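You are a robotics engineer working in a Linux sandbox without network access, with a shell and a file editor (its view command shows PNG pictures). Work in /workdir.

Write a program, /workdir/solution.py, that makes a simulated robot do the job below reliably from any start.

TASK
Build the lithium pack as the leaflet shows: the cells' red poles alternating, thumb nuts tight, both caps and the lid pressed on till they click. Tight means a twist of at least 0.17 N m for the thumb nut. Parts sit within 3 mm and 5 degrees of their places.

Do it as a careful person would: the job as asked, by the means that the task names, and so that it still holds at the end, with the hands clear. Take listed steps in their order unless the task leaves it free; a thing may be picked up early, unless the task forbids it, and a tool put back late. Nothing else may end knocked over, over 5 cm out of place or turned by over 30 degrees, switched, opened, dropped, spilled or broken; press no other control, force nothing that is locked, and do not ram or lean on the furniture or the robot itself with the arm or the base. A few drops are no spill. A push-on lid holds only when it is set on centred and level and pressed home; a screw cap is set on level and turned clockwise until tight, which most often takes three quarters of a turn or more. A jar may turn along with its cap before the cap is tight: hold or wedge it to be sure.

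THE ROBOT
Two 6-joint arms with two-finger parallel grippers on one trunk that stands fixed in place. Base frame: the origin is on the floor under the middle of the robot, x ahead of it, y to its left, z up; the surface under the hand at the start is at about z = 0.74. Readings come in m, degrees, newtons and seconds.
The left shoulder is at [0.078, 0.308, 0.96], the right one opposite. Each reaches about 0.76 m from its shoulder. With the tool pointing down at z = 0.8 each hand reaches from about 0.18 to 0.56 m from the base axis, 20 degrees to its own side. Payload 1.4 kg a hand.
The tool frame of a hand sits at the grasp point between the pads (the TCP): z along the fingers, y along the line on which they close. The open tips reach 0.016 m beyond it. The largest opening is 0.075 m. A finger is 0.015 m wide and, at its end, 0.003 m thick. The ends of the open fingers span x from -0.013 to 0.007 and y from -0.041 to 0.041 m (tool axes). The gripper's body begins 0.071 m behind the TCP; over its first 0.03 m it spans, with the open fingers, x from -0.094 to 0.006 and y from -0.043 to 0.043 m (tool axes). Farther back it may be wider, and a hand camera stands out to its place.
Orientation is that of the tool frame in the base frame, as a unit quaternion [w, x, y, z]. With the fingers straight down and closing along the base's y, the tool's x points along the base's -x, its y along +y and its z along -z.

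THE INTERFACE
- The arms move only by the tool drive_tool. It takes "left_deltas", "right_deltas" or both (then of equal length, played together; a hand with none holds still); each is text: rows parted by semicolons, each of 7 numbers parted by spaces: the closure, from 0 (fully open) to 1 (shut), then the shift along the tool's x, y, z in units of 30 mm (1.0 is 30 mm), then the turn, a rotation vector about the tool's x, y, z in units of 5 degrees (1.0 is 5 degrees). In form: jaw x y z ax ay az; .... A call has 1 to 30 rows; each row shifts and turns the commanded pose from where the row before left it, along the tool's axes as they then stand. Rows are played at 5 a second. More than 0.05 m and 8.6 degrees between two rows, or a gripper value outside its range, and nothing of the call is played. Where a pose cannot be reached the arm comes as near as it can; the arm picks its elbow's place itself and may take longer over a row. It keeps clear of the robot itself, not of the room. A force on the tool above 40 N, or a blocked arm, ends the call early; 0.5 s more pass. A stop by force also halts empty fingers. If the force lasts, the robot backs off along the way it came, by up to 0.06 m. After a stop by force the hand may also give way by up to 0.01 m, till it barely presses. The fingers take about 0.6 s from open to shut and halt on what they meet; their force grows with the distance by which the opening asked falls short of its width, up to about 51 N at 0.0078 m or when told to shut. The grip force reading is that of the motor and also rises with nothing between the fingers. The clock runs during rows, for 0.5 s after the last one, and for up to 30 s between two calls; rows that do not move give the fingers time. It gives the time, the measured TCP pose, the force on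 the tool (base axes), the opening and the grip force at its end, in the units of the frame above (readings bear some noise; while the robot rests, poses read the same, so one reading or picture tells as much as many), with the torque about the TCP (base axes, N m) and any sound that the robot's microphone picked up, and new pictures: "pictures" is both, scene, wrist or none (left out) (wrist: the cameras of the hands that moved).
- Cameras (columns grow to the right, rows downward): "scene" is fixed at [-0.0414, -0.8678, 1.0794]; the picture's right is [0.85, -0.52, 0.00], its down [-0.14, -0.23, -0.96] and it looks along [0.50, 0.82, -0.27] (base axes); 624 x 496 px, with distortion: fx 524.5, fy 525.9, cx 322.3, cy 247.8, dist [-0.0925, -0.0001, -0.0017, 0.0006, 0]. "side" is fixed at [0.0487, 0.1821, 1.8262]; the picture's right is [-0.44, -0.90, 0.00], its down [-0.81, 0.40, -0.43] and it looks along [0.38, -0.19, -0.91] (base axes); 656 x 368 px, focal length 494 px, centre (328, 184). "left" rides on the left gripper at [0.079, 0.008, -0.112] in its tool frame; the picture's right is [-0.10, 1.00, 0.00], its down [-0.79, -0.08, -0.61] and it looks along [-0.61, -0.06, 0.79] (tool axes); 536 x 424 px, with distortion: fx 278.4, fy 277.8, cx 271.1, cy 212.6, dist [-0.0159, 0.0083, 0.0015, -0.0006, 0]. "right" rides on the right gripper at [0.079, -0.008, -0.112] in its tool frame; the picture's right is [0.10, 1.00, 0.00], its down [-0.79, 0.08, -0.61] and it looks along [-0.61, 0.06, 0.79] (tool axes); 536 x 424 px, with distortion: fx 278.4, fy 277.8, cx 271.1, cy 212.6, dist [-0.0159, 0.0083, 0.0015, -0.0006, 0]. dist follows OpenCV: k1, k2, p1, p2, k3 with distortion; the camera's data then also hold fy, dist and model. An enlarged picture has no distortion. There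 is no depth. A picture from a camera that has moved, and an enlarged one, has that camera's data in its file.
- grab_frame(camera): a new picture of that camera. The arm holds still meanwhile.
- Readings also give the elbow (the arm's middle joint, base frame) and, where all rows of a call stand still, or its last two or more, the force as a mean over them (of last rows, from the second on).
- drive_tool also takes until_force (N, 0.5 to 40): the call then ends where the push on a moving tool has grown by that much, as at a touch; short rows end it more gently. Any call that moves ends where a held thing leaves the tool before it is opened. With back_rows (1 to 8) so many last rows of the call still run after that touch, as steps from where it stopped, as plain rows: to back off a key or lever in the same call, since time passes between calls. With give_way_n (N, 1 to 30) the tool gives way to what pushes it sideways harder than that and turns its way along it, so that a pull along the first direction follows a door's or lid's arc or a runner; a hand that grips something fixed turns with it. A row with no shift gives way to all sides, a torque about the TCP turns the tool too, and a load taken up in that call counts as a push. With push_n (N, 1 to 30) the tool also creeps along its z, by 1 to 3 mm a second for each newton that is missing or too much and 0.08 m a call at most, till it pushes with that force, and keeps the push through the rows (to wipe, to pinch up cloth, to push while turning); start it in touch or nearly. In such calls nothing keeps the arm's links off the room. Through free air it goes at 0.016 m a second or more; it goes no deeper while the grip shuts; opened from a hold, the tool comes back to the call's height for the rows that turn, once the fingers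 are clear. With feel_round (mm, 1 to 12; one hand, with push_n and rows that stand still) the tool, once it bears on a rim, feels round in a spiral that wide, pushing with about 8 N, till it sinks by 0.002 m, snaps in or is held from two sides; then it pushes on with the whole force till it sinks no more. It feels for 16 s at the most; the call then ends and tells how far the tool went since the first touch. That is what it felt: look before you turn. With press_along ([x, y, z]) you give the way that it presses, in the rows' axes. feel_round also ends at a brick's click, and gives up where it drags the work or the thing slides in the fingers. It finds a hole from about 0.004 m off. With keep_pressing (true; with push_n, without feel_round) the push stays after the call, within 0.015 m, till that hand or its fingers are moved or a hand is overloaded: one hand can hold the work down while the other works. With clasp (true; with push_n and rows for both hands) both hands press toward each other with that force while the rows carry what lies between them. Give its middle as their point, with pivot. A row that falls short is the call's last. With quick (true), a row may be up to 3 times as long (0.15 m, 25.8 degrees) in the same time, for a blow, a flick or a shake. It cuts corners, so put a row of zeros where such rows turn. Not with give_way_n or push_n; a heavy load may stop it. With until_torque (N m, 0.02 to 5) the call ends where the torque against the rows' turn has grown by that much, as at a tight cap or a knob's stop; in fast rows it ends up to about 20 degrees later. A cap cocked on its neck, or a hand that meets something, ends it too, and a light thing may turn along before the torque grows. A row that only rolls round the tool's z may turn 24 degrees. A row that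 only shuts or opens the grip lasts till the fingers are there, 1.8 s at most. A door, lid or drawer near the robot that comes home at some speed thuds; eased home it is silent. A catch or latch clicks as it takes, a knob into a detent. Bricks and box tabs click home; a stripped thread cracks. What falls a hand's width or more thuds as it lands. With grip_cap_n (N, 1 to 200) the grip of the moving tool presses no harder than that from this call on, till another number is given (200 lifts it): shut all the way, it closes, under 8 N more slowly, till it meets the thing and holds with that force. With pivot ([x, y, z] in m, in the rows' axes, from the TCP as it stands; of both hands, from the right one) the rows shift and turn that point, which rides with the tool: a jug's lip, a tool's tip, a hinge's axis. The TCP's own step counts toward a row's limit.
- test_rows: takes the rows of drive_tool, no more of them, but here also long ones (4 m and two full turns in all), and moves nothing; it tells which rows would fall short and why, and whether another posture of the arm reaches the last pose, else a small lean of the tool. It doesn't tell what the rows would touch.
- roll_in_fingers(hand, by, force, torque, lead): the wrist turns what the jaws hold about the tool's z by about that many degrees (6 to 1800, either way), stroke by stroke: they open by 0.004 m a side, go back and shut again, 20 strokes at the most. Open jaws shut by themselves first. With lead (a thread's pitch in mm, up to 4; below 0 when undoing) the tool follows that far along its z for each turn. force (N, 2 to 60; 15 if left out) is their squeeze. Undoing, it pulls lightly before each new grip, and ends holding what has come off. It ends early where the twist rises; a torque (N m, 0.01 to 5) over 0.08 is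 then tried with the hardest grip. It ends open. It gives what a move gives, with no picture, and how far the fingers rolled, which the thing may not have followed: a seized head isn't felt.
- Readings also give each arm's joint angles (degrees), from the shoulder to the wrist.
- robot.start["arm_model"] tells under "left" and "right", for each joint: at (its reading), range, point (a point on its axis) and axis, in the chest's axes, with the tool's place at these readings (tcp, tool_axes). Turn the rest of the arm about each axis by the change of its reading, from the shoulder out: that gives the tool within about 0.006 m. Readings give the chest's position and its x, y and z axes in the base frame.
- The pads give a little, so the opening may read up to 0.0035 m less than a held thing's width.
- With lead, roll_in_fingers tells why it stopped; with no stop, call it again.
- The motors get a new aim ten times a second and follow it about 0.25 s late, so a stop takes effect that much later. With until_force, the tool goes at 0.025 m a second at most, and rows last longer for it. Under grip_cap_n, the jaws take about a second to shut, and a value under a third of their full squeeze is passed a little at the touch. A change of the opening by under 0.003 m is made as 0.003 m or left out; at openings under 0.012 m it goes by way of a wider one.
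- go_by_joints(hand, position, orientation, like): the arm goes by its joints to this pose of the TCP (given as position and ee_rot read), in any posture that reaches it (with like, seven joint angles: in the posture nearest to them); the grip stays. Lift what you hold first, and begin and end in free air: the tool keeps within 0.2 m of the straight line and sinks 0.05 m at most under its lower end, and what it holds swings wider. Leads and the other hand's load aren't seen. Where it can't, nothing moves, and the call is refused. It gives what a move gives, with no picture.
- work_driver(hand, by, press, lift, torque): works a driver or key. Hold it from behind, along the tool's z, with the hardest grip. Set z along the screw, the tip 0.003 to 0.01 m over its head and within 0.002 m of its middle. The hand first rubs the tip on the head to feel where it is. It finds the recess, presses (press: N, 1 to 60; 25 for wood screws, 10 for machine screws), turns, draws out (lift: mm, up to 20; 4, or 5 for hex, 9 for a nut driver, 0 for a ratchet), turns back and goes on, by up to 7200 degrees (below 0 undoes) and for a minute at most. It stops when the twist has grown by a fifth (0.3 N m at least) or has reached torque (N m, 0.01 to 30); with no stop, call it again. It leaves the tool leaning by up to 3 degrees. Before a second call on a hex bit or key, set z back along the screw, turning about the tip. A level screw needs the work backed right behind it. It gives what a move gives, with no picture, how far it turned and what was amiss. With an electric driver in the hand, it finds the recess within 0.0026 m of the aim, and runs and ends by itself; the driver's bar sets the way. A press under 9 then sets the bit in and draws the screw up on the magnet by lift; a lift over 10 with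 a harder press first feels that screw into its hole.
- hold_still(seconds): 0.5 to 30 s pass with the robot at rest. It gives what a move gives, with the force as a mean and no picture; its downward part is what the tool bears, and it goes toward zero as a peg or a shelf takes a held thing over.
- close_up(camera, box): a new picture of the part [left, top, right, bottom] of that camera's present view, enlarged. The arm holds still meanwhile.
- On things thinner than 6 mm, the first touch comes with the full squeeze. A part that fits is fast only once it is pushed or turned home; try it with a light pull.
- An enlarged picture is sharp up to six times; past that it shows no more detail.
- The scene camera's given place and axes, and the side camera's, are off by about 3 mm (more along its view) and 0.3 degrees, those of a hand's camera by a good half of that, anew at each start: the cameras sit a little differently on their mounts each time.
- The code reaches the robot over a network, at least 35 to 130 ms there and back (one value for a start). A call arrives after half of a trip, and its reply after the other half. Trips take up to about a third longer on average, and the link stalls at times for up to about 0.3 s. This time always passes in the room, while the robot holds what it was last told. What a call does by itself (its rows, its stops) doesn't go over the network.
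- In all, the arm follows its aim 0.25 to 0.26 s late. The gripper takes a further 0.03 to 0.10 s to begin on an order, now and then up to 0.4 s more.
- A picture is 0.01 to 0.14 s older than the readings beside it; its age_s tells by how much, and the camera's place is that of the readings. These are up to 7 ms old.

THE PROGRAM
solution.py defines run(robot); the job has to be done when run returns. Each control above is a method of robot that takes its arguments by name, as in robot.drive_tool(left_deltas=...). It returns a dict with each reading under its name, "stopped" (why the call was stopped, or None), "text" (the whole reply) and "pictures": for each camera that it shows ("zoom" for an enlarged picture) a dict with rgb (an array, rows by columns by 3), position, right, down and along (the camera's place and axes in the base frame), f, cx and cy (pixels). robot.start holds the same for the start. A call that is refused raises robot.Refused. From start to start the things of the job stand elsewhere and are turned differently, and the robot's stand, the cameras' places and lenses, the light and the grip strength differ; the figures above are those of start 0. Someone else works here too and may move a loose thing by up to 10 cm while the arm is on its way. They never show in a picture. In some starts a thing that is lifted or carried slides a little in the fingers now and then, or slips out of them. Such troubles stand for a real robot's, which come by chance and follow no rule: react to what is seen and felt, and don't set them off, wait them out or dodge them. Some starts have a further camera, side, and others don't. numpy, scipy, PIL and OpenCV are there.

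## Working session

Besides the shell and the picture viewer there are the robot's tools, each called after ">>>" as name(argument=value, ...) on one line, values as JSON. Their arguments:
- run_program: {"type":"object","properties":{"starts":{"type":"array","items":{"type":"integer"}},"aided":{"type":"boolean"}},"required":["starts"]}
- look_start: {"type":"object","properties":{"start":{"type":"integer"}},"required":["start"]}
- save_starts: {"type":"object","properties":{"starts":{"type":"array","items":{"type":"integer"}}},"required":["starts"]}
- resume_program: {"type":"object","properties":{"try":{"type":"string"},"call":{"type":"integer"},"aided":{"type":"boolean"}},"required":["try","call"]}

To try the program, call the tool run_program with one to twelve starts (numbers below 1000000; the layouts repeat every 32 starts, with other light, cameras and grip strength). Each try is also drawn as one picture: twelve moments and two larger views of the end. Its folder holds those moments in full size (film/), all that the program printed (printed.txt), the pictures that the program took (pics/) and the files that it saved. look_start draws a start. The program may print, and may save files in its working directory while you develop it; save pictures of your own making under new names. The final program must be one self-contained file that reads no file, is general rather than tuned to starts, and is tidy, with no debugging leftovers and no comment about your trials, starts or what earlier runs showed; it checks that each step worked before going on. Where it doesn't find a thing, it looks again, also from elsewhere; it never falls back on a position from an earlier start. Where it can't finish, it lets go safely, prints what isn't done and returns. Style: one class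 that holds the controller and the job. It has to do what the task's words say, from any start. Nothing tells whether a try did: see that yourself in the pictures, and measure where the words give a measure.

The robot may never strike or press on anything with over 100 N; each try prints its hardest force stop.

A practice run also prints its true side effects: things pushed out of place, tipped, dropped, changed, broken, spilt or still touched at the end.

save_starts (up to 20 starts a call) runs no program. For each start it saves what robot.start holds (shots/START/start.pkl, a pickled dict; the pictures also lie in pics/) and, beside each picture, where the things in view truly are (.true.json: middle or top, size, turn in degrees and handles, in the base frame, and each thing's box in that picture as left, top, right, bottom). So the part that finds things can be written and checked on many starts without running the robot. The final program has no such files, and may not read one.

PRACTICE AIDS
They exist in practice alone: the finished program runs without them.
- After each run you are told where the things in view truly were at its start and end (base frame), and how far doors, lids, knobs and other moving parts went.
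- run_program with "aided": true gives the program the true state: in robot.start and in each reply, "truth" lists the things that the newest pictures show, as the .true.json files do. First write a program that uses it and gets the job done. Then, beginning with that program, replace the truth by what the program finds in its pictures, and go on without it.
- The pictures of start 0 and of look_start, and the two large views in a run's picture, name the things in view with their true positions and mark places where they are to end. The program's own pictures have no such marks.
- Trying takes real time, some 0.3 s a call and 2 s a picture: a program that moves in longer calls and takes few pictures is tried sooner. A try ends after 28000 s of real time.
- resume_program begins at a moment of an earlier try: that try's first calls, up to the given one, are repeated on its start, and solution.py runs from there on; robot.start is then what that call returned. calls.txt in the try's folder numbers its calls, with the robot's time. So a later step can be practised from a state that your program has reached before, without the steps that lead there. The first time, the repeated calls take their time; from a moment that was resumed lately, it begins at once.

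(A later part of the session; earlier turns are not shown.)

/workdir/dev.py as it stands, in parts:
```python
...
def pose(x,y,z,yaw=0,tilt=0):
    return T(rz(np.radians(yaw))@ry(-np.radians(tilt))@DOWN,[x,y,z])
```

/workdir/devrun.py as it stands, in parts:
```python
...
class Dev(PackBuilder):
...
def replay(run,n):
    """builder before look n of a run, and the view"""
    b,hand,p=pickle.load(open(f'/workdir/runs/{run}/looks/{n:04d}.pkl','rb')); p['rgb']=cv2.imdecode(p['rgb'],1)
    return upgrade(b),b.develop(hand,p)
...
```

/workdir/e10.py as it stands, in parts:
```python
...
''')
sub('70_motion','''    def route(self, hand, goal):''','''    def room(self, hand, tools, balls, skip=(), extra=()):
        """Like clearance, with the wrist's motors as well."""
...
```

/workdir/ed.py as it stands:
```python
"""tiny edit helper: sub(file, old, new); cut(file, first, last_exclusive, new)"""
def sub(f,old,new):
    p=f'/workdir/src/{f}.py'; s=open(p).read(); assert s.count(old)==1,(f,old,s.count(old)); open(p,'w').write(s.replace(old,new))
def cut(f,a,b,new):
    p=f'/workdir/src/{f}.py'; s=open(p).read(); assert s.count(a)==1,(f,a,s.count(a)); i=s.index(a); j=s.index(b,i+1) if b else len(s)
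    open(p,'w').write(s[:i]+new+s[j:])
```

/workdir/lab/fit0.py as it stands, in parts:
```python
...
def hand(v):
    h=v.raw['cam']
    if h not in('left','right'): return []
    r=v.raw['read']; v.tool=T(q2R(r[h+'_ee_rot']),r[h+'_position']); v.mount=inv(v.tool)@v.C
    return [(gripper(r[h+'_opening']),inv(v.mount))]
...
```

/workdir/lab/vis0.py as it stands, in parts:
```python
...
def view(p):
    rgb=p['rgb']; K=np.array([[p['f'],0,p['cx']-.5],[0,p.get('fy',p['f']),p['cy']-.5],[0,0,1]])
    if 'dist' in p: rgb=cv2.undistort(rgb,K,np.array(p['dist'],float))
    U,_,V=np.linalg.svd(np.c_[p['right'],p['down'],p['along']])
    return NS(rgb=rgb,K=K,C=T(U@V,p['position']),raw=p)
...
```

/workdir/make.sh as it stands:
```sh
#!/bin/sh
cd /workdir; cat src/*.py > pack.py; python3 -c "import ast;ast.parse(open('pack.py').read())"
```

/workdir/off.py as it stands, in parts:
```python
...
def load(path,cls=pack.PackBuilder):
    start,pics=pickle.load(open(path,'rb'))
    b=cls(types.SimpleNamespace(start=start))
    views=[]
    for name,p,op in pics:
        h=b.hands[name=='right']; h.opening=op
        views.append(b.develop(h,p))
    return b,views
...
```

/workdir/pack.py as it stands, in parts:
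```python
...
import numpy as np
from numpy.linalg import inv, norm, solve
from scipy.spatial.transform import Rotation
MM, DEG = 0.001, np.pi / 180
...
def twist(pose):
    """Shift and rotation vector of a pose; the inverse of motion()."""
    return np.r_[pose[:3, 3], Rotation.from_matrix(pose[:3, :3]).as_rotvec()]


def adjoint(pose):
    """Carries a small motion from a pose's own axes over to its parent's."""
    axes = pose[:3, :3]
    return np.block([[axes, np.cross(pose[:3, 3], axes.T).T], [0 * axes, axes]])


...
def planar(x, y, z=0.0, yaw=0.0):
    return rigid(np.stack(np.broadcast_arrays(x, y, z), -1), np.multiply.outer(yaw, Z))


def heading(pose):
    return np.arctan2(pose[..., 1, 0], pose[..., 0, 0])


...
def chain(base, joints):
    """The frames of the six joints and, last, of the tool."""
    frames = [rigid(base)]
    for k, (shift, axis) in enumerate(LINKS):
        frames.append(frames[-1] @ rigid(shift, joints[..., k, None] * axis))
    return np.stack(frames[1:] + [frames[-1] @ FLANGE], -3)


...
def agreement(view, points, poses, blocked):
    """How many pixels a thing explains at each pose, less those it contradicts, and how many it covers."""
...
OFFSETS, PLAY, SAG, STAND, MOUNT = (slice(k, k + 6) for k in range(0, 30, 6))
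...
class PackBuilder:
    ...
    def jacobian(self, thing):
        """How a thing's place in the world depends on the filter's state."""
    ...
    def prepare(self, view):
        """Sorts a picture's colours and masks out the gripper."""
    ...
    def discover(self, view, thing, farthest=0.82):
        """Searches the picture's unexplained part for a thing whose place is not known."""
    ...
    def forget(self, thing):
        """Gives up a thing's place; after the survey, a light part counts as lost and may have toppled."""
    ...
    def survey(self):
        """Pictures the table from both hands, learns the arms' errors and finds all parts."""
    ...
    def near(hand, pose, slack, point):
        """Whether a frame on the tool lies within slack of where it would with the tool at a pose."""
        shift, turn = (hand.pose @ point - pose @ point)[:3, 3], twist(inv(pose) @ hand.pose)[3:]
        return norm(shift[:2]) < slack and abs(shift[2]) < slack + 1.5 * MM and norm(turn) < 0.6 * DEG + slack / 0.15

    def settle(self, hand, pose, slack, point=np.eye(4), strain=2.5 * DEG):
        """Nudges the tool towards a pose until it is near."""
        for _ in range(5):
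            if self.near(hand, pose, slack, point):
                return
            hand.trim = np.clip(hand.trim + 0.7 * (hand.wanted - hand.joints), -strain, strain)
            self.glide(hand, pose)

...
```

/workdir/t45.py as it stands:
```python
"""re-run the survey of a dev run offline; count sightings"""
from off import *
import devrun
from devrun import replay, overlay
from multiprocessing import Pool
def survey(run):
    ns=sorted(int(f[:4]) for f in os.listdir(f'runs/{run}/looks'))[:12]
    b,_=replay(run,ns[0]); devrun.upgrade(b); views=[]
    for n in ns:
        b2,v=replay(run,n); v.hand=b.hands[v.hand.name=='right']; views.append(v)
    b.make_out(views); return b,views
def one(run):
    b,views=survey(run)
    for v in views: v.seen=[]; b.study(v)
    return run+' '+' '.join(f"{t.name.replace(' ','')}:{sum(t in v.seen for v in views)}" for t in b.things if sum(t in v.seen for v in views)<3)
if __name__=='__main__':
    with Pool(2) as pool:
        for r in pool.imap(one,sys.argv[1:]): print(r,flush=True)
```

```bash
cd /workdir; cat > t88.py <<'E'
import devrun,sys,glob,pickle
from devrun import *
n=0;k=0
for f in sorted(glob.glob('runs/03[5-8]_start*/looks/*.pkl')):
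    try: b,h,p=pickle.load(open(f,'rb'))
    except Exception as e: continue
    n+=1
    e=(h.wanted+h.trim-h.joints)/DEG
    if abs(h.trim).max()>2.3*DEG or abs(e).max()>3.5:
        d=twist(inv(chain(h.base,h.wanted)[6])@chain(h.base,h.joints)[6])/U
        print(f[5:16]+':'+f[-8:-4],'trim',h.trim/DEG,'lag',e,'miss',d,'elbow %.0f'%(h.wanted[2]/DEG),h.held.kind if h.held else '',getattr(h,'adrift',0)); k+=1
print(n,k)
E
python3 t88.py | cut -c1-200 | tail -70
```

```text
036_start30:0957 trim [-0.1  2.5  1.7 -2.5  0.9  0.4] lag [-0.1  4.1  1.8 -3.1  0.9  0.5] miss [ -6.3   0.3 -12.4   0.1  -1.1   0.1] elbow -23  False
036_start30:0963 trim [-0.1  2.5  1.5 -2.5  0.8  0.1] lag [-0.1  4.3  1.4 -2.8  0.8  0.1] miss [ -6.9   0.7 -12.6   0.1  -1.3  -0.2] elbow -23  False
036_start30:0964 trim [-0.1  2.5  1.5 -2.5  0.8  0.1] lag [-0.1  4.3  1.4 -2.8  0.8  0. ] miss [ -6.8   0.3 -12.8   0.1  -1.3  -0.2] elbow -23  False
036_start30:0970 trim [-0.5  2.5  2.4  2.5 -0.9 -0.6] lag [-0.5  3.1  2.7  9.6 -1.2 -0.5] miss [-34.9  -3.1  -1.8   0.7  -8.   -0.5] elbow -4  False
036_start30:0972 trim [-0.5  2.5  2.4  2.5 -0.9 -0.6] lag [-0.5  3.1  2.7  9.6 -1.2 -0.5] miss [-34.9  -3.1  -1.8   0.7  -8.   -0.5] elbow -4  False
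036_start30:0973 trim [-0.5  2.5  2.4  2.5 -0.9 -0.6] lag [-0.5  3.3  2.6  9.6 -1.2 -0.5] miss [-34.7  -3.1  -2.1   0.7  -8.   -0.5] elbow -4  False
036_start30:0975 trim [-0.5  2.5  2.4  2.5 -0.9 -0.6] lag [-0.5  3.2  2.7  9.6 -1.2 -0.5] miss [-34.8  -3.1  -1.8   0.7  -8.   -0.5] elbow -4  False
036_start30:0991 trim [-0.1  2.5  2.2 -2.5  1.4  0.1] lag [-0.2  4.3  2.1 -2.9  1.9  0.1] miss [ -4.1  -0.9 -12.9   0.6  -1.3  -0.1] elbow -16  False
036_start30:0997 trim [-0.1  2.5  2.3  0.5  0.8 -0.1] lag [-0.   4.   2.9  0.9  0.5 -0.3] miss [-10.7  -0.5 -12.    0.1  -2.5  -0.2] elbow -13  False
036_start30:1003 trim [-0.1  2.5  2.5  2.5  0.9 -0.4] lag [-0.1  3.9  3.3  2.6  1.1 -0.4] miss [ -9.9  -1.2 -12.    0.4  -2.2  -0.2] elbow -13  False
036_start30:1009 trim [-0.2  2.5  2.5  2.5  1.1 -0.5] lag [-0.3  4.   3.1  2.8  1.  -0.5] miss [-10.    0.  -12.2   0.2  -2.3  -0.2] elbow -13  False
036_start30:1022 trim [-0.   2.5  1.8 -2.5  0.8  0.2] lag [-0.1  4.2  1.9 -3.4  1.1  0.3] miss [ -2.7  -0.  -12.9   0.4  -0.9   0. ] elbow -13  False
036_start30:1028 trim [-0.2  2.5  2.4 -2.5  1.4  0.2] lag [-0.2  4.3  2.4 -3.4  1.5  0.2] miss [ -2.3   0.5 -12.8   0.2  -0.8  -0.1] elbow -13  False
036_start30:1034 trim [-0.2  2.5  2.4 -2.5  1.8  0.2] lag [-0.1  4.3  2.4 -3.4  1.6  0. ] miss [ -2.   -0.5 -12.9  -0.   -0.9  -0. ] elbow -13  False
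036_start30:1040 trim [-0.   2.5  2.5 -2.5  1.4  0. ] lag [ 0.   4.4  2.3 -3.2  1.2  0. ] miss [ -2.3   0.2 -13.    0.   -1.   -0. ] elbow -13  False
036_start30:1052 trim [-0.1  2.5  2.1 -2.5  1.5  0.2] lag [-0.1  4.3  2.1 -3.1  1.7  0.2] miss [ -3.2  -0.7 -12.8   0.4  -1.1  -0. ] elbow -13  False
036_start30:1058 trim [-0.1  2.5  2.2 -2.5  1.9  0. ] lag [-0.1  4.1  2.5 -3.4  2.1 -0.1] miss [ -3.9  -0.3 -12.9   0.3  -1.   -0.2] elbow -13  False
036_start30:1064 trim [ 0.   2.5  2.  -2.5  1.7 -0.3] lag [ 0.   4.4  2.  -3.   1.6 -0.4] miss [ -4.5   0.  -13.3   0.1  -1.4  -0.1] elbow -13  False
036_start30:1070 trim [ 0.   2.5  2.1 -2.5  1.7 -0.3] lag [ 0.1  4.1  2.6 -3.4  1.7 -0.1] miss [ -4.5  -0.5 -12.9   0.2  -1.1   0.2] elbow -12  False
036_start30:1086 trim [-0.1  2.5  2.2 -2.5  1.   0.2] lag [-0.2  4.1  2.5 -3.4  1.5  0.3] miss [ -3.8  -0.1 -12.4   0.5  -1.   -0.1] elbow -6  False
036_start30:1092 trim [-0.2  2.5  2.5 -2.5  1.1  0.2] lag [-0.   4.3  2.7 -3.3  0.7  0.1] miss [ -3.7  -0.4 -12.8  -0.1  -1.2   0.1] elbow -6  False
036_start30:1098 trim [ 0.   2.5  2.4 -2.5  0.6  0.2] lag [-0.1  4.4  2.4 -2.8  1.   0.3] miss [ -5.2  -0.6 -13.    0.6  -1.6  -0. ] elbow -6  False
036_start30:1104 trim [-0.4  2.5  2.5 -2.5  1.5  0.2] lag [-0.3  4.4  2.6 -2.7  1.1  0.2] miss [ -6.3  -0.2 -13.2  -0.1  -1.9  -0. ] elbow -6  False
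036_start30:1122 trim [-0.1  2.5  1.7 -2.4  0.9  0. ] lag [-0.   4.3  1.9 -2.6  1.4  0.1] miss [ -6.   -2.7 -12.3   0.8  -1.7   0.1] elbow 2  False
036_start30:1128 trim [-0.1  2.5  2.  -2.5  1.7  0.1] lag [-0.1  4.4  2.  -2.7  1.5  0. ] miss [ -5.5   0.5 -11.9   0.1  -1.7  -0.2] elbow 2  False
036_start30:1134 trim [-0.1  2.5  1.8 -2.5  1.6  0. ] lag [ 0.1  4.3  2.  -2.9  1.7  0.2] miss [ -5.1  -1.5 -11.9   0.4  -1.5   0.2] elbow 2  False
036_start30:1140 trim [-0.1  2.5  2.  -2.5  2.2  0.1] lag [-0.1  4.3  2.2 -2.8  2.2  0.1] miss [ -5.5  -0.5 -11.6   0.3  -1.6  -0.1] elbow 2  False
036_start30:1153 trim [-0.1  2.5  1.8 -2.5  1.4  0.1] lag [-0.   4.4  1.8 -3.1  1.7  0.1] miss [ -3.5  -1.7 -12.3   0.5  -1.3   0. ] elbow 2  False
036_start30:1159 trim [-0.2  2.5  2.1 -2.5  2.1 -0.1] lag [-0.1  4.5  2.  -3.1  2.  -0.2] miss [ -3.3  -0.5 -12.4   0.2  -1.3  -0.1] elbow 2  False
036_start30:1165 trim [ 0.   2.5  1.9 -2.5  1.9 -0.2] lag [ 0.1  4.5  1.8 -3.   1.8 -0.2] miss [ -3.5   0.1 -12.3   0.2  -1.3   0. ] elbow 2  False
036_start30:1171 trim [ 0.1  2.5  1.8 -2.5  1.6 -0.2] lag [-0.   4.3  1.9 -3.3  1.9 -0.1] miss [ -3.1   0.5 -12.    0.4  -1.   -0.1] elbow 2  False
036_start30:1184 trim [-0.3  2.5  2.3 -2.5  0.3  0.1] lag [-0.4  4.1  2.8 -3.7  0.4  0.1] miss [ -3.7   0.4 -12.4   0.2  -0.9  -0.1] elbow 2  False
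036_start30:1190 trim [-0.6  2.5  2.5 -2.5  0.4  0.3] lag [-0.6  4.3  2.6 -3.4  0.3  0.4] miss [ -3.    0.4 -12.1   0.1  -1.    0. ] elbow 2  False
036_start30:1196 trim [-0.6  2.5  2.3 -2.5 -0.1  0.7] lag [-0.5  4.4  2.3 -3.3 -0.3  0.8] miss [ -3.1   0.4 -12.3  -0.   -1.1   0.1] elbow 2  False
036_start30:1202 trim [-0.3  2.5  2.4 -2.5 -0.8  0.6] lag [-0.2  4.3  2.5 -3.3 -1.   0.5] miss [ -3.   -0.1 -12.   -0.   -1.1  -0.1] elbow 2  False
036_start30:1215 trim [-0.3  2.5  2.5 -2.5  1.4  0.3] lag [-0.2  4.2  2.7 -3.4  1.8  0.4] miss [ -3.4  -1.8 -12.    0.6  -1.    0.1] elbow 2  False
036_start30:1221 trim [ 0.   2.5  2.2 -2.5  1.7 -0.1] lag [ 0.1  4.4  2.1 -3.1  1.5 -0.3] miss [ -3.3  -0.3 -12.1   0.1  -1.3  -0.2] elbow 2  False
036_start30:1227 trim [ 0.2  2.5  2.3 -2.5  1.6 -0.5] lag [ 0.1  4.3  2.2 -3.1  1.8 -0.5] miss [ -3.3   0.4 -11.8   0.4  -1.1  -0.1] elbow 2  False
036_start30:1233 trim [ 0.1  2.5  2.5 -2.5  2.1 -0.3] lag [ 0.1  4.4  2.4 -3.   2.2 -0.3] miss [ -3.2  -0.4 -12.    0.3  -1.2  -0. ] elbow 2  False
036_start30:1251 trim [-0.   2.5  1.3 -2.5  1.2  0.4] lag [-0.1  4.3  1.2 -2.8  1.4  0.3] miss [ -8.3  -0.6 -10.7   0.4  -1.3  -0.2] elbow 3  False
036_start30:1257 trim [ 0.1  2.5  1.7  2.5 -0.   0. ] lag [ 0.2  3.6  2.2  4.1 -0.4 -0.1] miss [-16.8  -2.1  -6.2   0.2  -3.2  -0.4] elbow 6  False
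036_start30:1258 trim [ 0.1  2.5  1.7  2.5 -0.   0. ] lag [ 0.2  3.6  2.2  4.1 -0.5 -0.2] miss [-16.8  -1.9  -6.6   0.1  -3.2  -0.4] elbow 6  False
036_start30:1264 trim [-0.8  2.4  2.5  2.5 -1.7 -0.5] lag [-0.8  2.4  2.6  9.8 -2.5 -0.1] miss [-32.3  -2.1   3.1   0.2  -7.5  -0.4] elbow 19  False
036_start30:1270 trim [-0.9  2.4  2.5  2.5 -2.4 -0.2] lag [-0.8  2.4  2.7 10.2 -2.5 -0.2] miss [-33.3  -5.8   3.4   1.2  -7.7  -0.9] elbow 23  False
036_start30:1272 trim [-0.9  2.4  2.5  2.5 -2.4 -0.2] lag [-0.8  2.4  2.7 10.2 -2.5 -0.2] miss [-33.3  -5.8   3.4   1.2  -7.7  -0.9] elbow 23  False
036_start30:1290 trim [-0.1  2.5  1.8 -2.5  0.7  0.1] lag [-0.2  4.8  1.5 -2.6  1.   0.1] miss [ -5.1  -0.4 -13.3   0.6  -1.8  -0.2] elbow 1  False
036_start30:1296 trim [-0.3  2.5  1.8 -2.5  0.9  0.3] lag [-0.2  4.6  1.8 -2.9  0.6  0.4] miss [ -5.4   0.  -13.3   0.1  -1.7   0. ] elbow 1  False
036_start30:1302 trim [-0.1  2.5  2.1 -2.5  0.5  0.8] lag [-0.1  4.6  2.1 -2.9  0.4  0.6] miss [ -5.2  -0.3 -13.1   0.2  -1.6  -0.3] elbow 1  False
036_start30:1308 trim [-0.3  2.5  1.9 -2.5  0.6  0.3] lag [-0.2  4.5  2.  -2.9  0.3  0.2] miss [ -5.4  -0.1 -13.1   0.1  -1.7  -0.1] elbow 1  False
036_start30:1321 trim [-0.   2.5  1.5 -2.5  0.4  0.7] lag [ 0.1  4.7  1.7 -3.7  0.6  0.6] miss [ -7.8  -1.4 -11.7   0.5  -1.2  -0.1] elbow 27  False
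036_start30:1322 trim [-0.   2.5  1.5 -2.5  0.4  0.7] lag [ 0.2  4.8  1.6 -3.7  0.5  0.5] miss [ -7.8  -1.7 -12.    0.5  -1.2  -0.2] elbow 27  False
036_start30:1328 trim [ 1.   2.5  1.6  2.5  2.5 -1.3] lag [ 1.4  3.8  1.6  4.8  3.4 -1.6] miss [-16.   -8.   -6.5   1.7  -3.3  -0.5] elbow 9  False
036_start30:1330 trim [ 1.   2.5  1.6  2.5  2.5 -1.3] lag [ 1.4  3.8  1.6  4.8  3.4 -1.6] miss [-16.   -8.   -6.5   1.7  -3.3  -0.5] elbow 9  False
036_start30:1336 trim [-0.1  2.5  2.1  2.5  0.5 -1. ] lag [-0.1  2.8  2.   9.9 -0.5 -0.8] miss [-31.1  -3.9   2.3   0.5  -7.4  -0.9] elbow 15  False
036_start30:1342 trim [-0.7  2.5  2.2  2.5 -1.9  0. ] lag [-0.9  2.9  2.2  9.4 -2.4  0.2] miss [-30.6  -3.    1.7   0.8  -7.1  -1. ] elbow 15  False
036_start31:1113 trim [-0.1  1.6 -2.4  1.   0.  -0.1] lag [-0.2  1.3 -1.9  0.5  0.1  0. ] miss [-0.4 -0.1  0.1 -0.2 -0.   0. ] elbow -42 black cap False
036_start31:1115 trim [-0.   1.6 -2.5  0.9  0.1 -0.1] lag [-0.2  1.  -1.8  0.4  0.   0. ] miss [-2.2 -0.6  1.5 -0.2 -0.2 -0.1] elbow -42 black cap False
036_start31:1118 trim [-0.2  1.2 -2.4  0.9  0.1  0. ] lag [-0.3  0.8 -1.9  0.5  0.1  0.2] miss [-1.5  0.1  1.8 -0.3 -0.2 -0. ] elbow -42 black cap False
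036_start31:1129 trim [0. 0. 0. 0. 0. 0.] lag [ 0.1  3.5 -6.6  4.7 -0.4 -0.9] miss [-1.  -1.4 -0.8 -0.9  0.3  0.4] elbow -56  False
036_start31:1131 trim [0. 0. 0. 0. 0. 0.] lag [ 0.1  3.4 -6.3  4.  -0.4 -0.8] miss [-1.3 -2.6 -1.4 -0.7  0.3  0.2] elbow -56  False
036_start31:1137 trim [-0.   2.1 -2.5  2.5 -0.1 -0.7] lag [-0.2  1.4 -3.1  2.1 -0.  -0.2] miss [ 8.8 -5.   4.3  0.9  0.1 -1.1] elbow -56  False
036_start31:1139 trim [-0.   2.1 -2.5  2.5 -0.1 -0.7] lag [-0.   1.  -2.3  1.9 -0.1 -0.2] miss [ 7.4 -3.9  5.   0.9  0.1 -0.8] elbow -56  False
036_start31:1145 trim [ 0.1  2.5 -2.5  2.5 -0.4 -0.7] lag [ 0.1  2.6 -5.3  3.4 -0.4 -0.5] miss [10.7 -6.9  6.3  1.   0.2 -1.3] elbow -59  False
036_start31:1151 trim [ 0.1  2.5 -2.5  2.5 -0.2 -0.6] lag [ 0.1  2.5 -5.7  3.8 -0.1 -1. ] miss [11.8 -7.4  7.9  1.1  0.  -1.8] elbow -60  False
037_start29:0412 trim [-0.   1.6 -2.4  0.9  0.1 -0.2] lag [-0.1  1.5 -2.1  0.8  0.5 -0.2] miss [-1.1 -0.1 -0.2  0.3 -0.1 -0.1] elbow -39  False
037_start29:0414 trim [-0.   1.6 -2.4  0.9  0.1 -0.2] lag [-0.1  1.5 -1.9  0.8  0.5 -0.2] miss [-2.8  0.4 -0.1  0.3 -0.4  0. ] elbow -37  False
037_start29:0417 trim [-0.   1.6 -2.4  0.9  0.1 -0.2] lag [-0.1  0.8 -1.8 -0.5  0.5 -0.3] miss [ 8.4 -0.3  1.4  0.4  1.4 -0.5] elbow -39 cell False
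038_start30:0963 trim [0. 0. 0. 0. 0. 0.] lag [ 0.3 -0.   0.8  5.5 -0.1 -0.1] miss [-23.7 -10.9  -0.1   1.9  -6.    0.2] elbow -61  True
038_start30:0965 trim [0. 0. 0. 0. 0. 0.] lag [ 0.2  0.2  0.6  6.  -0.2  0.1] miss [-26.   -9.9  -1.4   2.   -6.6   0.2] elbow -61  True
4588 99
```

```bash
cd /workdir; python3 - <<'E'
from ed import *
sub('70_motion','''        """Nudges the tool towards a pose until it is near."""
        for _ in range(5):
            if self.near(hand, pose, slack, point):
                return
            hand.trim = np.clip(hand.trim + 0.7 * (hand.wanted - hand.joints), -strain, strain)
''','''        """Nudges the tool towards a pose until it is near.  The strain is bounded in each of the arm's principal motions."""
        screws = adjoint(inv(hand.pose)) @ hand.jacobian[:, hand.columns][:, OFFSETS]
        motions = svd(np.repeat([1, 0.15], 3)[:, None] * screws)[2]
        for _ in range(5):
            if self.near(hand, pose, slack, point):
                return
            hand.trim = np.clip(motions @ (hand.trim + 0.7 * (hand.wanted - hand.joints)), -strain, strain) @ motions
''')
sub('70_motion','strain=2.5 * DEG','strain=3 * DEG')
sub('10_head','from numpy.linalg import inv, norm, solve','from numpy.linalg import inv, norm, solve, svd')
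E
./make.sh; cat > t89.py <<'E'
import devrun,sys
from devrun import *
np.set_printoptions(precision=2)
for n in (1131,1151,1173,1199):
    b,v=replay('036_start31',n); hand=b.hands[1]
    screws = adjoint(inv(hand.pose)) @ hand.jacobian[:, hand.columns][:, OFFSETS]
    u,s,m=svd(np.repeat([1, 0.15], 3)[:, None] * screws)
    print(n,s,m@(hand.wanted-hand.joints)/DEG,m[-1])
E
python3 t89.py; time python3 t45.py 035_start{16..23} 036_start{24..31}
```

```text
1131 [0.65 0.57 0.28 0.15 0.1  0.02] [ 0.02  0.02 -0.48 -0.65  0.44 -8.17] [-0.01 -0.37  0.73 -0.56  0.01  0.15]
1151 [0.66 0.57 0.28 0.15 0.1  0.02] [-1.43 -0.14 -0.04  0.27  0.26 -3.16] [-0.   -0.38  0.75 -0.53  0.    0.11]
1173 [0.65 0.57 0.28 0.15 0.1  0.02] [-0.22 -0.04  0.15  0.17 -0.22  0.34] [-0.01 -0.37  0.72 -0.57  0.01  0.16]
1199 [0.65 0.54 0.29 0.16 0.11 0.04] [ 0.3   0.04 -0.07 -0.03  0.03  0.09] [-0.01  0.37 -0.71  0.59  0.01  0.11]
035_start16 nut18:0
035_start17 lid6:1
035_start18 lid6:0
035_start19 lid6:0
035_start20 bar11:2 nut16:2 nut18:0 blackcap20:2
035_start21 lid6:0 bar12:0 redcap19:2
035_start22 
035_start23 
036_start24 lid6:2
036_start25 
036_start26 
036_start27 cell5:2 bar12:2 nut18:2 redcap19:2 blackcap20:2
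036_start28 cell4:2 cell5:0 bar12:1 nut13:2
036_start29 rack1:0 lid6:0 spacer7:0 spacer8:0 spacer9:0
036_start30 nut18:1
036_start31 cell5:2 nut16:2
real	2m7.755s
user	4m2.918s
sys	0m3.063s
```

```bash
cd /workdir; for r in 035_start1{6,7,8,9} 035_start2{0,1} 036_start2{4,8,9}; do echo $r; grep -m1 -A7 "search" runs/$r/log.txt | grep -v "travel\|jaws\|search" | cut -c1-200 | head -4; done
```

```text
035_start16
  28   45.5    look_at 
  31   71.0      look right cpu 0.1 seen nut17 nut15 nut14 bar11 nut18 | missed [] 
  31   71.0  SNAP case
  31   71.0  bring_case
035_start17
  28   48.0  SNAP case
  28   48.0  bring_case
  28   48.0    take [left cell 4 tilt 0 g31 cost 6.1 skew [0. 0. 0.] spot [0.436, 0.195]]
  31   76.5      look left cpu 0.1 seen nut16 cell4 cell2 | missed [] 
035_start18
  28   46.0  SNAP case
  28   46.0  bring_case
  28   46.0    slide_case [left case 0 tilt 0 g3 cost 0.0 skew [0. 0. 0.] spot [0.387, 0.157]]
  28   46.0      take [left case 0 tilt 0 g3 cost 0.0 skew [0. 0. 0.] spot [0.387, 0.157]]
035_start19
  28   45.4    look_at 
  31   66.7      look right cpu 0.1 seen blackcap20 nut17 nut14 bar11 bar10 | missed ['lid 6', 'bar 12'] 
  31   66.7    look_at 
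035_start20
  28   45.4    look_at 
  31   66.5      look right cpu 0.2 seen blackcap20 nut16 nut15 bar11 bar10 nut18 | missed [] 
  31   66.5  SNAP case
  31   66.5  bring_case
035_start21
  28   43.6    look_at 
  31   60.1      look right cpu 0.1 seen redcap19 nut14 nut13 bar12 | missed ['lid 6'] 
  31   60.1    look_at 
036_start24
  28   46.2  SNAP case
  28   46.2  bring_case
  28   46.2    take [right bar 10 tilt 0 g1 cost 7.2 skew [0. 0. 0.] spot [0.323, -0.226]]
  31   70.9      look right cpu 0.2 seen blackcap20 nut14 bar10 case0 | missed [] 
036_start28
  28   45.6    look_at 
  31   63.2      look right cpu 0.1 seen bar12 | missed ['cell 5'] 
  31   63.2    look_at 
036_start29
  28   44.6    look_at 
  31   69.4      look right cpu 0.2 seen blackcap20 redcap19 nut15 nut14 bar12 | missed ['rack 1', 'lid 6', 'spacer 7', 'spacer 8', 'spacer 9'] 
  31   69.4    look_at 
```

```bash
cd /workdir; cat > t90.py <<'E'
from t45 import *
import pack
def plausible(s,view,thing,fit):
    r=PackBuilder.plausible(s,view,thing,fit)
    if thing.kind=='lid':
        merit, covered, _ = agreement(view, s.skins["lid"], fit.pose @ planar(np.array([-0.07,0, 0.07]), 0), view.blocked)
        w=view.hand.camera@fit.pose
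        print(view.hand.name,'lid at',w[:2,3]/MM,'%.0f'%(heading(w)/DEG),'q %.2f weakest %.2f'%(fit.quality,fit.weakest),'merit',merit,'cov',covered,r)
    return r
Dev.plausible=plausible
for run in sys.argv[1:]:
    print(run); b,views=survey(run)
    ns=sorted(int(f[6:-4]) for f in os.listdir(f'runs/{run}') if f.startswith('state'))
    b0=pickle.load(open(f'runs/{run}/state_{ns[3]}.pkl','rb')); t=b0.things[6]; print('orig',t.known,t.pose[:2,3]/MM,heading(t.pose)/DEG)
E
python3 t90.py 035_start18 035_start19 035_start21 035_start17 036_start24 2>&1 | tail -60
```

```text
Traceback (most recent call last):
  File "/workdir/t90.py", line 10, in <module>
    Dev.plausible=plausible
    ^^^
NameError: name 'Dev' is not defined. Did you mean: 'DEG'?
```

```bash
cd /workdir; sed -i 's/^import pack/from devrun import */' t90.py; python3 t90.py 035_start18 035_start19 035_start21 035_start17 036_start24 2>&1 | tail -60
```

```text
035_start18
right lid at [ 567.6 -368.2] -0 q 0.21 weakest 0.20 merit [-11.4 158.9 334.6] cov [ 795.8 1532.1 1442.5] False
right lid at [ 561.2 -309.5] 2 q 0.35 weakest 0.20 merit [-385.7 -123.5 -157.3] cov [2051.8 1949.8 1107.5] False
right lid at [ 554.2 -368.4] 3 q 0.17 weakest 0.23 merit [-11.5  69.8  55.6] cov [ 472.4 1587.  1544.2] False
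right lid at [ 562.  -310.8] 2 q 0.36 weakest 0.21 merit [-385.7 -133.  -151.3] cov [2051.9 1951.2 1108.7] False
right lid at [ 519.2 -355.1] 3 q 0.50 weakest 0.49 merit [-551.3  226.6   38.6] cov [1811.6 1112.2   64.7] False
right lid at [ 519.2 -279.3] 3 q 0.36 weakest 0.25 merit [-922.6  -82.9 -135.4] cov [2832.9 1706.7 1115.6] False
right lid at [ 672.  -392.3] -178 q 0.83 weakest 0.82 merit [148.5 810.  219.7] cov [ 298.3 1355.7 1439.7] False
right lid at [ 570.8 -371.7] -4 q 0.09 weakest 0.14 merit [-65.6 205.1 544.9] cov [ 877.5 1476.  1360.8] False
right lid at [ 562.4 -310.8] 2 q 0.35 weakest 0.20 merit [-355.9 -102.  -152.4] cov [2049.8 1946.8 1106.1] False
orig True [ 669.5 -391.2] 1.989616334587992
035_start19
left lid at [ 471.7 -303.7] 0 q 0.50 weakest 0.53 merit [-396.1  107.1    6.2] cov [1197.2  870.6  195. ] False
left lid at [ 471.8 -303.9] 0 q 0.50 weakest 0.53 merit [-396.   107.1    6.2] cov [1196.1  869.5  195. ] False
left lid at [ 472.6 -299.9] 1 q 0.50 weakest 0.53 merit [-400.3  109.3    6.5] cov [1210.3  879.6  196.7] False
left lid at [ 472.5 -299.8] 1 q 0.50 weakest 0.53 merit [-400.5  109.5    6.5] cov [1211.1  880.   196.9] False
left lid at [ 477.6 -299.7] 1 q 0.52 weakest 0.56 merit [-398.   107.8    6.4] cov [1203.4  875.6  180.8] False
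left lid at [ 477.5 -299.7] 2 q 0.50 weakest 0.53 merit [-398.2  107.7    6.3] cov [1203.9  876.6  180.8] False
orig True [ 611.7 -533.6] -177.6432312257395
035_start21
orig True [ 713.7 -535.3] 5.2500131010173545
035_start17
right lid at [ 609.3 -448.6] -179 q 0.95 weakest 0.95 merit [-30.9 375.   10.8] cov [437.7 627.5 952.1] True
orig True [ 609.  -447.1] -178.50611546742735
036_start24
right lid at [ 710.4 -391.6] -174 q 0.96 weakest 0.96 merit [-63.7 612.4  76.6] cov [ 722.7 1026.9  816.5] True
orig True [ 709.2 -391.4] -174.10665100956615
```

```bash
cd /workdir; cat > t91.py <<'E'
from off import *
from devrun import *
def plausible(s,view,thing,fit):
    r=PackBuilder.plausible(s,view,thing,fit)
    if thing.kind=='lid' and fit.quality>0.6 and fit.weakest>0.4:
        merit, covered, _ = agreement(view, s.skins["lid"], fit.pose @ planar(np.array([-0.07,0, 0.07]), 0), view.blocked)
        w=view.hand.camera@fit.pose
        print('  ',view.hand.name,'lid at',w[:3,3]/MM,'%.0f'%(heading(w)/DEG),'q %.2f weakest %.2f'%(fit.quality,fit.weakest),'merit',merit,'cov',covered,r)
    return r
Dev.plausible=plausible
Dev.find_tipped=lambda s,v,t: False
run=sys.argv[1]
ns=[n for n in sorted(int(f[:4]) for f in os.listdir(f'runs/{run}/looks')) if int(sys.argv[2])<=n<=int(sys.argv[3])]
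for n in ns[::int(sys.argv[4])]:
    b,v=replay(run,n); t=b.things[6]
    if t.parent: continue
    print(n,'known' if t.known else '',t.pose[:3,3]/MM); b.forget(t); b.prepare(v); b.discover(v,t)
E
python3 t91.py 036_start30 915 1000 1 2>&1 | tail -70; python3 t91.py 036_start31 1125 1200 1
```

```text
919 known [ 619.4 -432.8  741. ]
922 known [ 619.4 -432.8  741. ]
924 known [ 619.4 -432.8  741. ]
927 known [ 619.6 -432.8  741. ]
   right lid at [ 673.5 -583.4  738.7] -149 q 0.61 weakest 0.55 merit [-525.8 1056.5  299.4] cov [2225.2 1777.2 1471.3] True
930 known [ 619.7 -432.8  741. ]
   right lid at [ 618.  -423.9  739.8] -100 q 0.70 weakest 0.65 merit [-9393.2  2489.2   483.1] cov [29143.2  4497.2  1475.2] False
939  [ 490.3 -400.7  841.1]
   right lid at [ 545.4 -472.6  739.5] -13 q 0.84 weakest 0.84 merit [2907.1 2321.1 -228.6] cov [5274.8 4155.8 3352.4] False
942 known [ 544.2 -472.8  740. ]
   right lid at [ 542.1 -473.7  740.9] -13 q 0.87 weakest 0.46 merit [2106.6 2563.2   60.9] cov [4407.5 4702.4 1958.2] False
   right lid at [ 509.1 -466.1  741.2] -13 q 0.99 weakest 0.86 merit [ 519.1 3449.2 1029.3] cov [1166.2 7472.  2884. ] False
944 known [ 543.1 -473.   740.1]
   right lid at [ 501.9 -464.5  741. ] -13 q 0.98 weakest 0.86 merit [ 797.6 4846.5 1348.7] cov [2008.4 9785.5 3263.1] False
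951 known [ 542.5 -473.1  740.2]
   right lid at [ 495.7 -463.3  740. ] -13 q 0.97 weakest 0.65 merit [1258.4 5309.5 1592.9] cov [ 2105.8 10740.5  3611.7] False
957 known [ 542.2 -473.3  740.1]
   right lid at [ 496.5 -463.2  740. ] -13 q 0.97 weakest 0.65 merit [1228.1 5680.6 1559.9] cov [ 2074.1 10633.7  3591.6] False
963 known [ 542.1 -473.3  740.1]
   right lid at [ 497.2 -463.2  739.8] -13 q 0.97 weakest 0.65 merit [1204.7 6426.4 1610.3] cov [ 2042.  11133.2  3570.4] False
964 known [ 542.1 -473.3  740.1]
   right lid at [ 497.3 -463.2  739.9] -13 q 0.98 weakest 0.77 merit [1200.2 6420.6 1526.2] cov [ 2038.6 11116.2  3567.4] False
970 known [ 497.3 -463.2  740. ]
   right lid at [ 478.4 -462.2  739.6] -13 q 0.97 weakest 0.57 merit [1223.1 6358.1 1557.2] cov [ 3055.6 12864.7  3418.7] False
972 known [ 497.3 -463.2  740. ]
   right lid at [ 478.5 -462.2  739.6] -13 q 0.96 weakest 0.46 merit [1253.7 6799.7 1603.9] cov [ 3036.8 13175.9  3410.1] False
973 known [ 497.3 -463.2  740. ]
   right lid at [ 475.8 -461.6  739.6] -13 q 0.97 weakest 0.58 merit [1487.  6125.2 1770.1] cov [ 2562.1 11210.9  3562. ] False
975 known [ 497.3 -463.2  740. ]
   right lid at [ 475.9 -461.6  739.6] -13 q 0.97 weakest 0.57 merit [1400.6 6210.2 1689.4] cov [ 2558.6 11197.   3559.7] False
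978 known [ 483.2 -463.3  740. ]
   right lid at [ 541.1 -472.8  740.4] -13 q 0.75 weakest 0.41 merit [2861.6 1247.6 -165.2] cov [5221.6 2385.5 1234.9] False
   right lid at [ 502.2 -464.2  740.4] -13 q 0.92 weakest 0.71 merit [2316.5 1996.7  529.6] cov [6021.9 3611.8 1813.3] False
   right lid at [ 448.4 -452.3  740.5] -13 q 0.96 weakest 0.54 merit [ 772.  2922.  1622.2] cov [1299.9 7173.1 3073.5] False
980 known [ 483.2 -463.3  740. ]
   right lid at [ 541.2 -472.8  740.4] -13 q 0.75 weakest 0.41 merit [2757.1 1226.5 -162.8] cov [5215.7 2382.5 1233.2] False
   right lid at [ 448.5 -452.3  740.5] -13 q 0.96 weakest 0.54 merit [ 773.2 3324.6 1753.7] cov [1297.5 7161.2 3069.7] False
984 known [ 483.9 -461.7  740. ]
   right lid at [ 528.6 -470.5  740.4] -12 q 0.87 weakest 0.51 merit [3715.2 1704.5  229. ] cov [7116.6 2924.6 1144.2] False
   right lid at [ 452.5 -453.7  740.6] -12 q 0.93 weakest 0.44 merit [ 544.7 3933.2 1893.6] cov [1439.  8076.6 3190.8] False
   right lid at [ 443.6 -451.7  740.6] -12 q 0.96 weakest 0.85 merit [ 285.2 4612.  2012. ] cov [1358.3 8585.2 3539. ] False
991 known [ 484.1 -461.4  740.1]
   right lid at [ 534.9 -472.5  740.1] -13 q 0.80 weakest 0.69 merit [3498.7 1486.2   12.8] cov [7287.6 2855.5  810.9] False
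   right lid at [ 440.3 -451.5  740.3] -12 q 0.99 weakest 0.87 merit [ 599.6 4629.3 2240. ] cov [1796.3 9680.8 3931.2] False
   right lid at [ 440.3 -451.5  740.3] -12 q 0.99 weakest 0.87 merit [ 600.  4557.2 2246. ] cov [1797.3 9686.5 3932.6] False
997 known [ 476.4 -459.5  740.1]
   right lid at [ 439.8 -451.6  739.5] -13 q 0.98 weakest 0.75 merit [ 594.4 4877.7 2180.8] cov [ 1766.9 10091.3  3870.4] False
   right lid at [ 431.1 -449.6  739.5] 167 q 0.97 weakest 0.61 merit [2201.4 3750.6    0. ] cov [3796.2 8687.2    0. ] False
1125 known [ 613.2 -373.5  740.7]
1129 known [ 613.3 -373.5  740.7]
1131 known [ 613.3 -373.5  740.7]
   right lid at [ 619.2 -373.3  740.6] -81 q 0.97 weakest 0.96 merit [ 951.6 2828.3  435.6] cov [8734.3 4734.4 1495.4] False
   right lid at [ 619.2 -373.3  740.6] -81 q 0.98 weakest 0.98 merit [ 951.  2825.2  434.8] cov [8713.5 4729.2 1494.7] False
   right lid at [ 619.3 -373.4  740.5] -81 q 0.97 weakest 0.96 merit [ 950.6 2822.8  434.4] cov [8692.5 4724.8 1494.2] False
1137 known [ 618.7 -372.6  740.7]
   right lid at [ 623.  -373.9  740.7] -81 q 0.88 weakest 0.87 merit [-7331.4  1867.3   404.3] cov [29528.   3133.2  1100.3] False
1139 known [ 618.7 -372.6  740.7]
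   right lid at [ 624.1 -375.4  741.3] -82 q 0.80 weakest 0.63 merit [-5804.7  1784.5   451.1] cov [26722.3  3002.4  1079.1] False
1145 known [ 620.7 -372.4  740.7]
   right lid at [ 624.3 -374.4  741.5] -81 q 0.79 weakest 0.64 merit [-3077.5  1531.6   475.3] cov [24331.2  2560.   1031.1] False
1151 known [ 621.4 -372.   740.7]
1160 known [ 621.7 -371.5  740.7]
1161 known [ 621.7 -371.5  740.7]
1165  [ 621.7 -371.5  740.7]
1168  [ 621.7 -371.5  740.7]
   right lid at [ 605.8 -374.7  740.7] -81 q 1.00 weakest 1.00 merit [ -700.7  2435.  -1044.8] cov [3110.7 4113.6 5793.7] True
1171 known [ 605.6 -374.7  740.1]
   right lid at [ 609.3 -371.6  739. ] -81 q 0.97 weakest 0.96 merit [1501.6 3009.8  446. ] cov [7280.1 5038.1 1508.7] False
   right lid at [ 609.3 -371.7  738.9] -81 q 0.97 weakest 0.96 merit [1502.7 3007.1  445.4] cov [7264.5 5034.  1508.6] False
   right lid at [ 609.3 -371.6  738.9] -81 q 0.98 weakest 0.98 merit [1594.7 3006.8  445.7] cov [7267.6 5033.  1507.8] False
1173 known [ 605.6 -374.7  740.1]
   right lid at [ 612.4 -373.   740.7] -81 q 0.95 weakest 0.94 merit [ 686.3 2936.2  456.8] cov [9858.5 4911.  1491.5] False
   right lid at [ 612.4 -373.1  740.7] -81 q 0.95 weakest 0.94 merit [ 701.7 2933.9  456.2] cov [9832.  4907.2 1491.3] False
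1176 known [ 611.8 -372.4  740.1]
   right lid at [ 612.5 -372.3  740.4] -81 q 0.94 weakest 0.93 merit [-2812.3  2151.5   430.3] cov [20459.8  3600.1  1152.2] False
   right lid at [ 612.5 -372.6  740.3] -81 q 0.93 weakest 0.91 merit [-2695.4  2142.1   427.7] cov [20145.4  3584.3  1149.7] False
1179 known [ 612.  -372.3  740.2]
   right lid at [ 608.2 -457.3  738.9] -125 q 0.65 weakest 0.64 merit [-824.3  767.9 -430.9] cov [4207.1 1844.3 1356.3] True
1181 known [ 611.5 -372.4  740.1]
1194 known [ 576.  -359.8  740. ]
   right lid at [ 579.6 -348.1  739.6] 63 q 0.67 weakest 0.56 merit [-2187.9  1506.8   362.4] cov [17636.4  2968.7  1043.9] False
   right lid at [ 575.8 -358.6  740.4] 64 q 0.99 weakest 0.93 merit [-1276.6  1976.9   407.2] cov [22051.   3433.5  1119.8] False
1197 known [ 575.1 -358.7  740. ]
   right lid at [ 577.6 -359.2  739.7] 64 q 0.94 weakest 0.54 merit [ 379.  2702.7  168.9] cov [4521.2 4650.6 1736.8] True
1199 known [ 575.2 -359.   740. ]
   right lid at [ 577.2 -357.8  739.4] 64 q 1.00 weakest 1.00 merit [-284.2 2462.6  256.5] cov [6964.8 4697.3 1682.3] True
```

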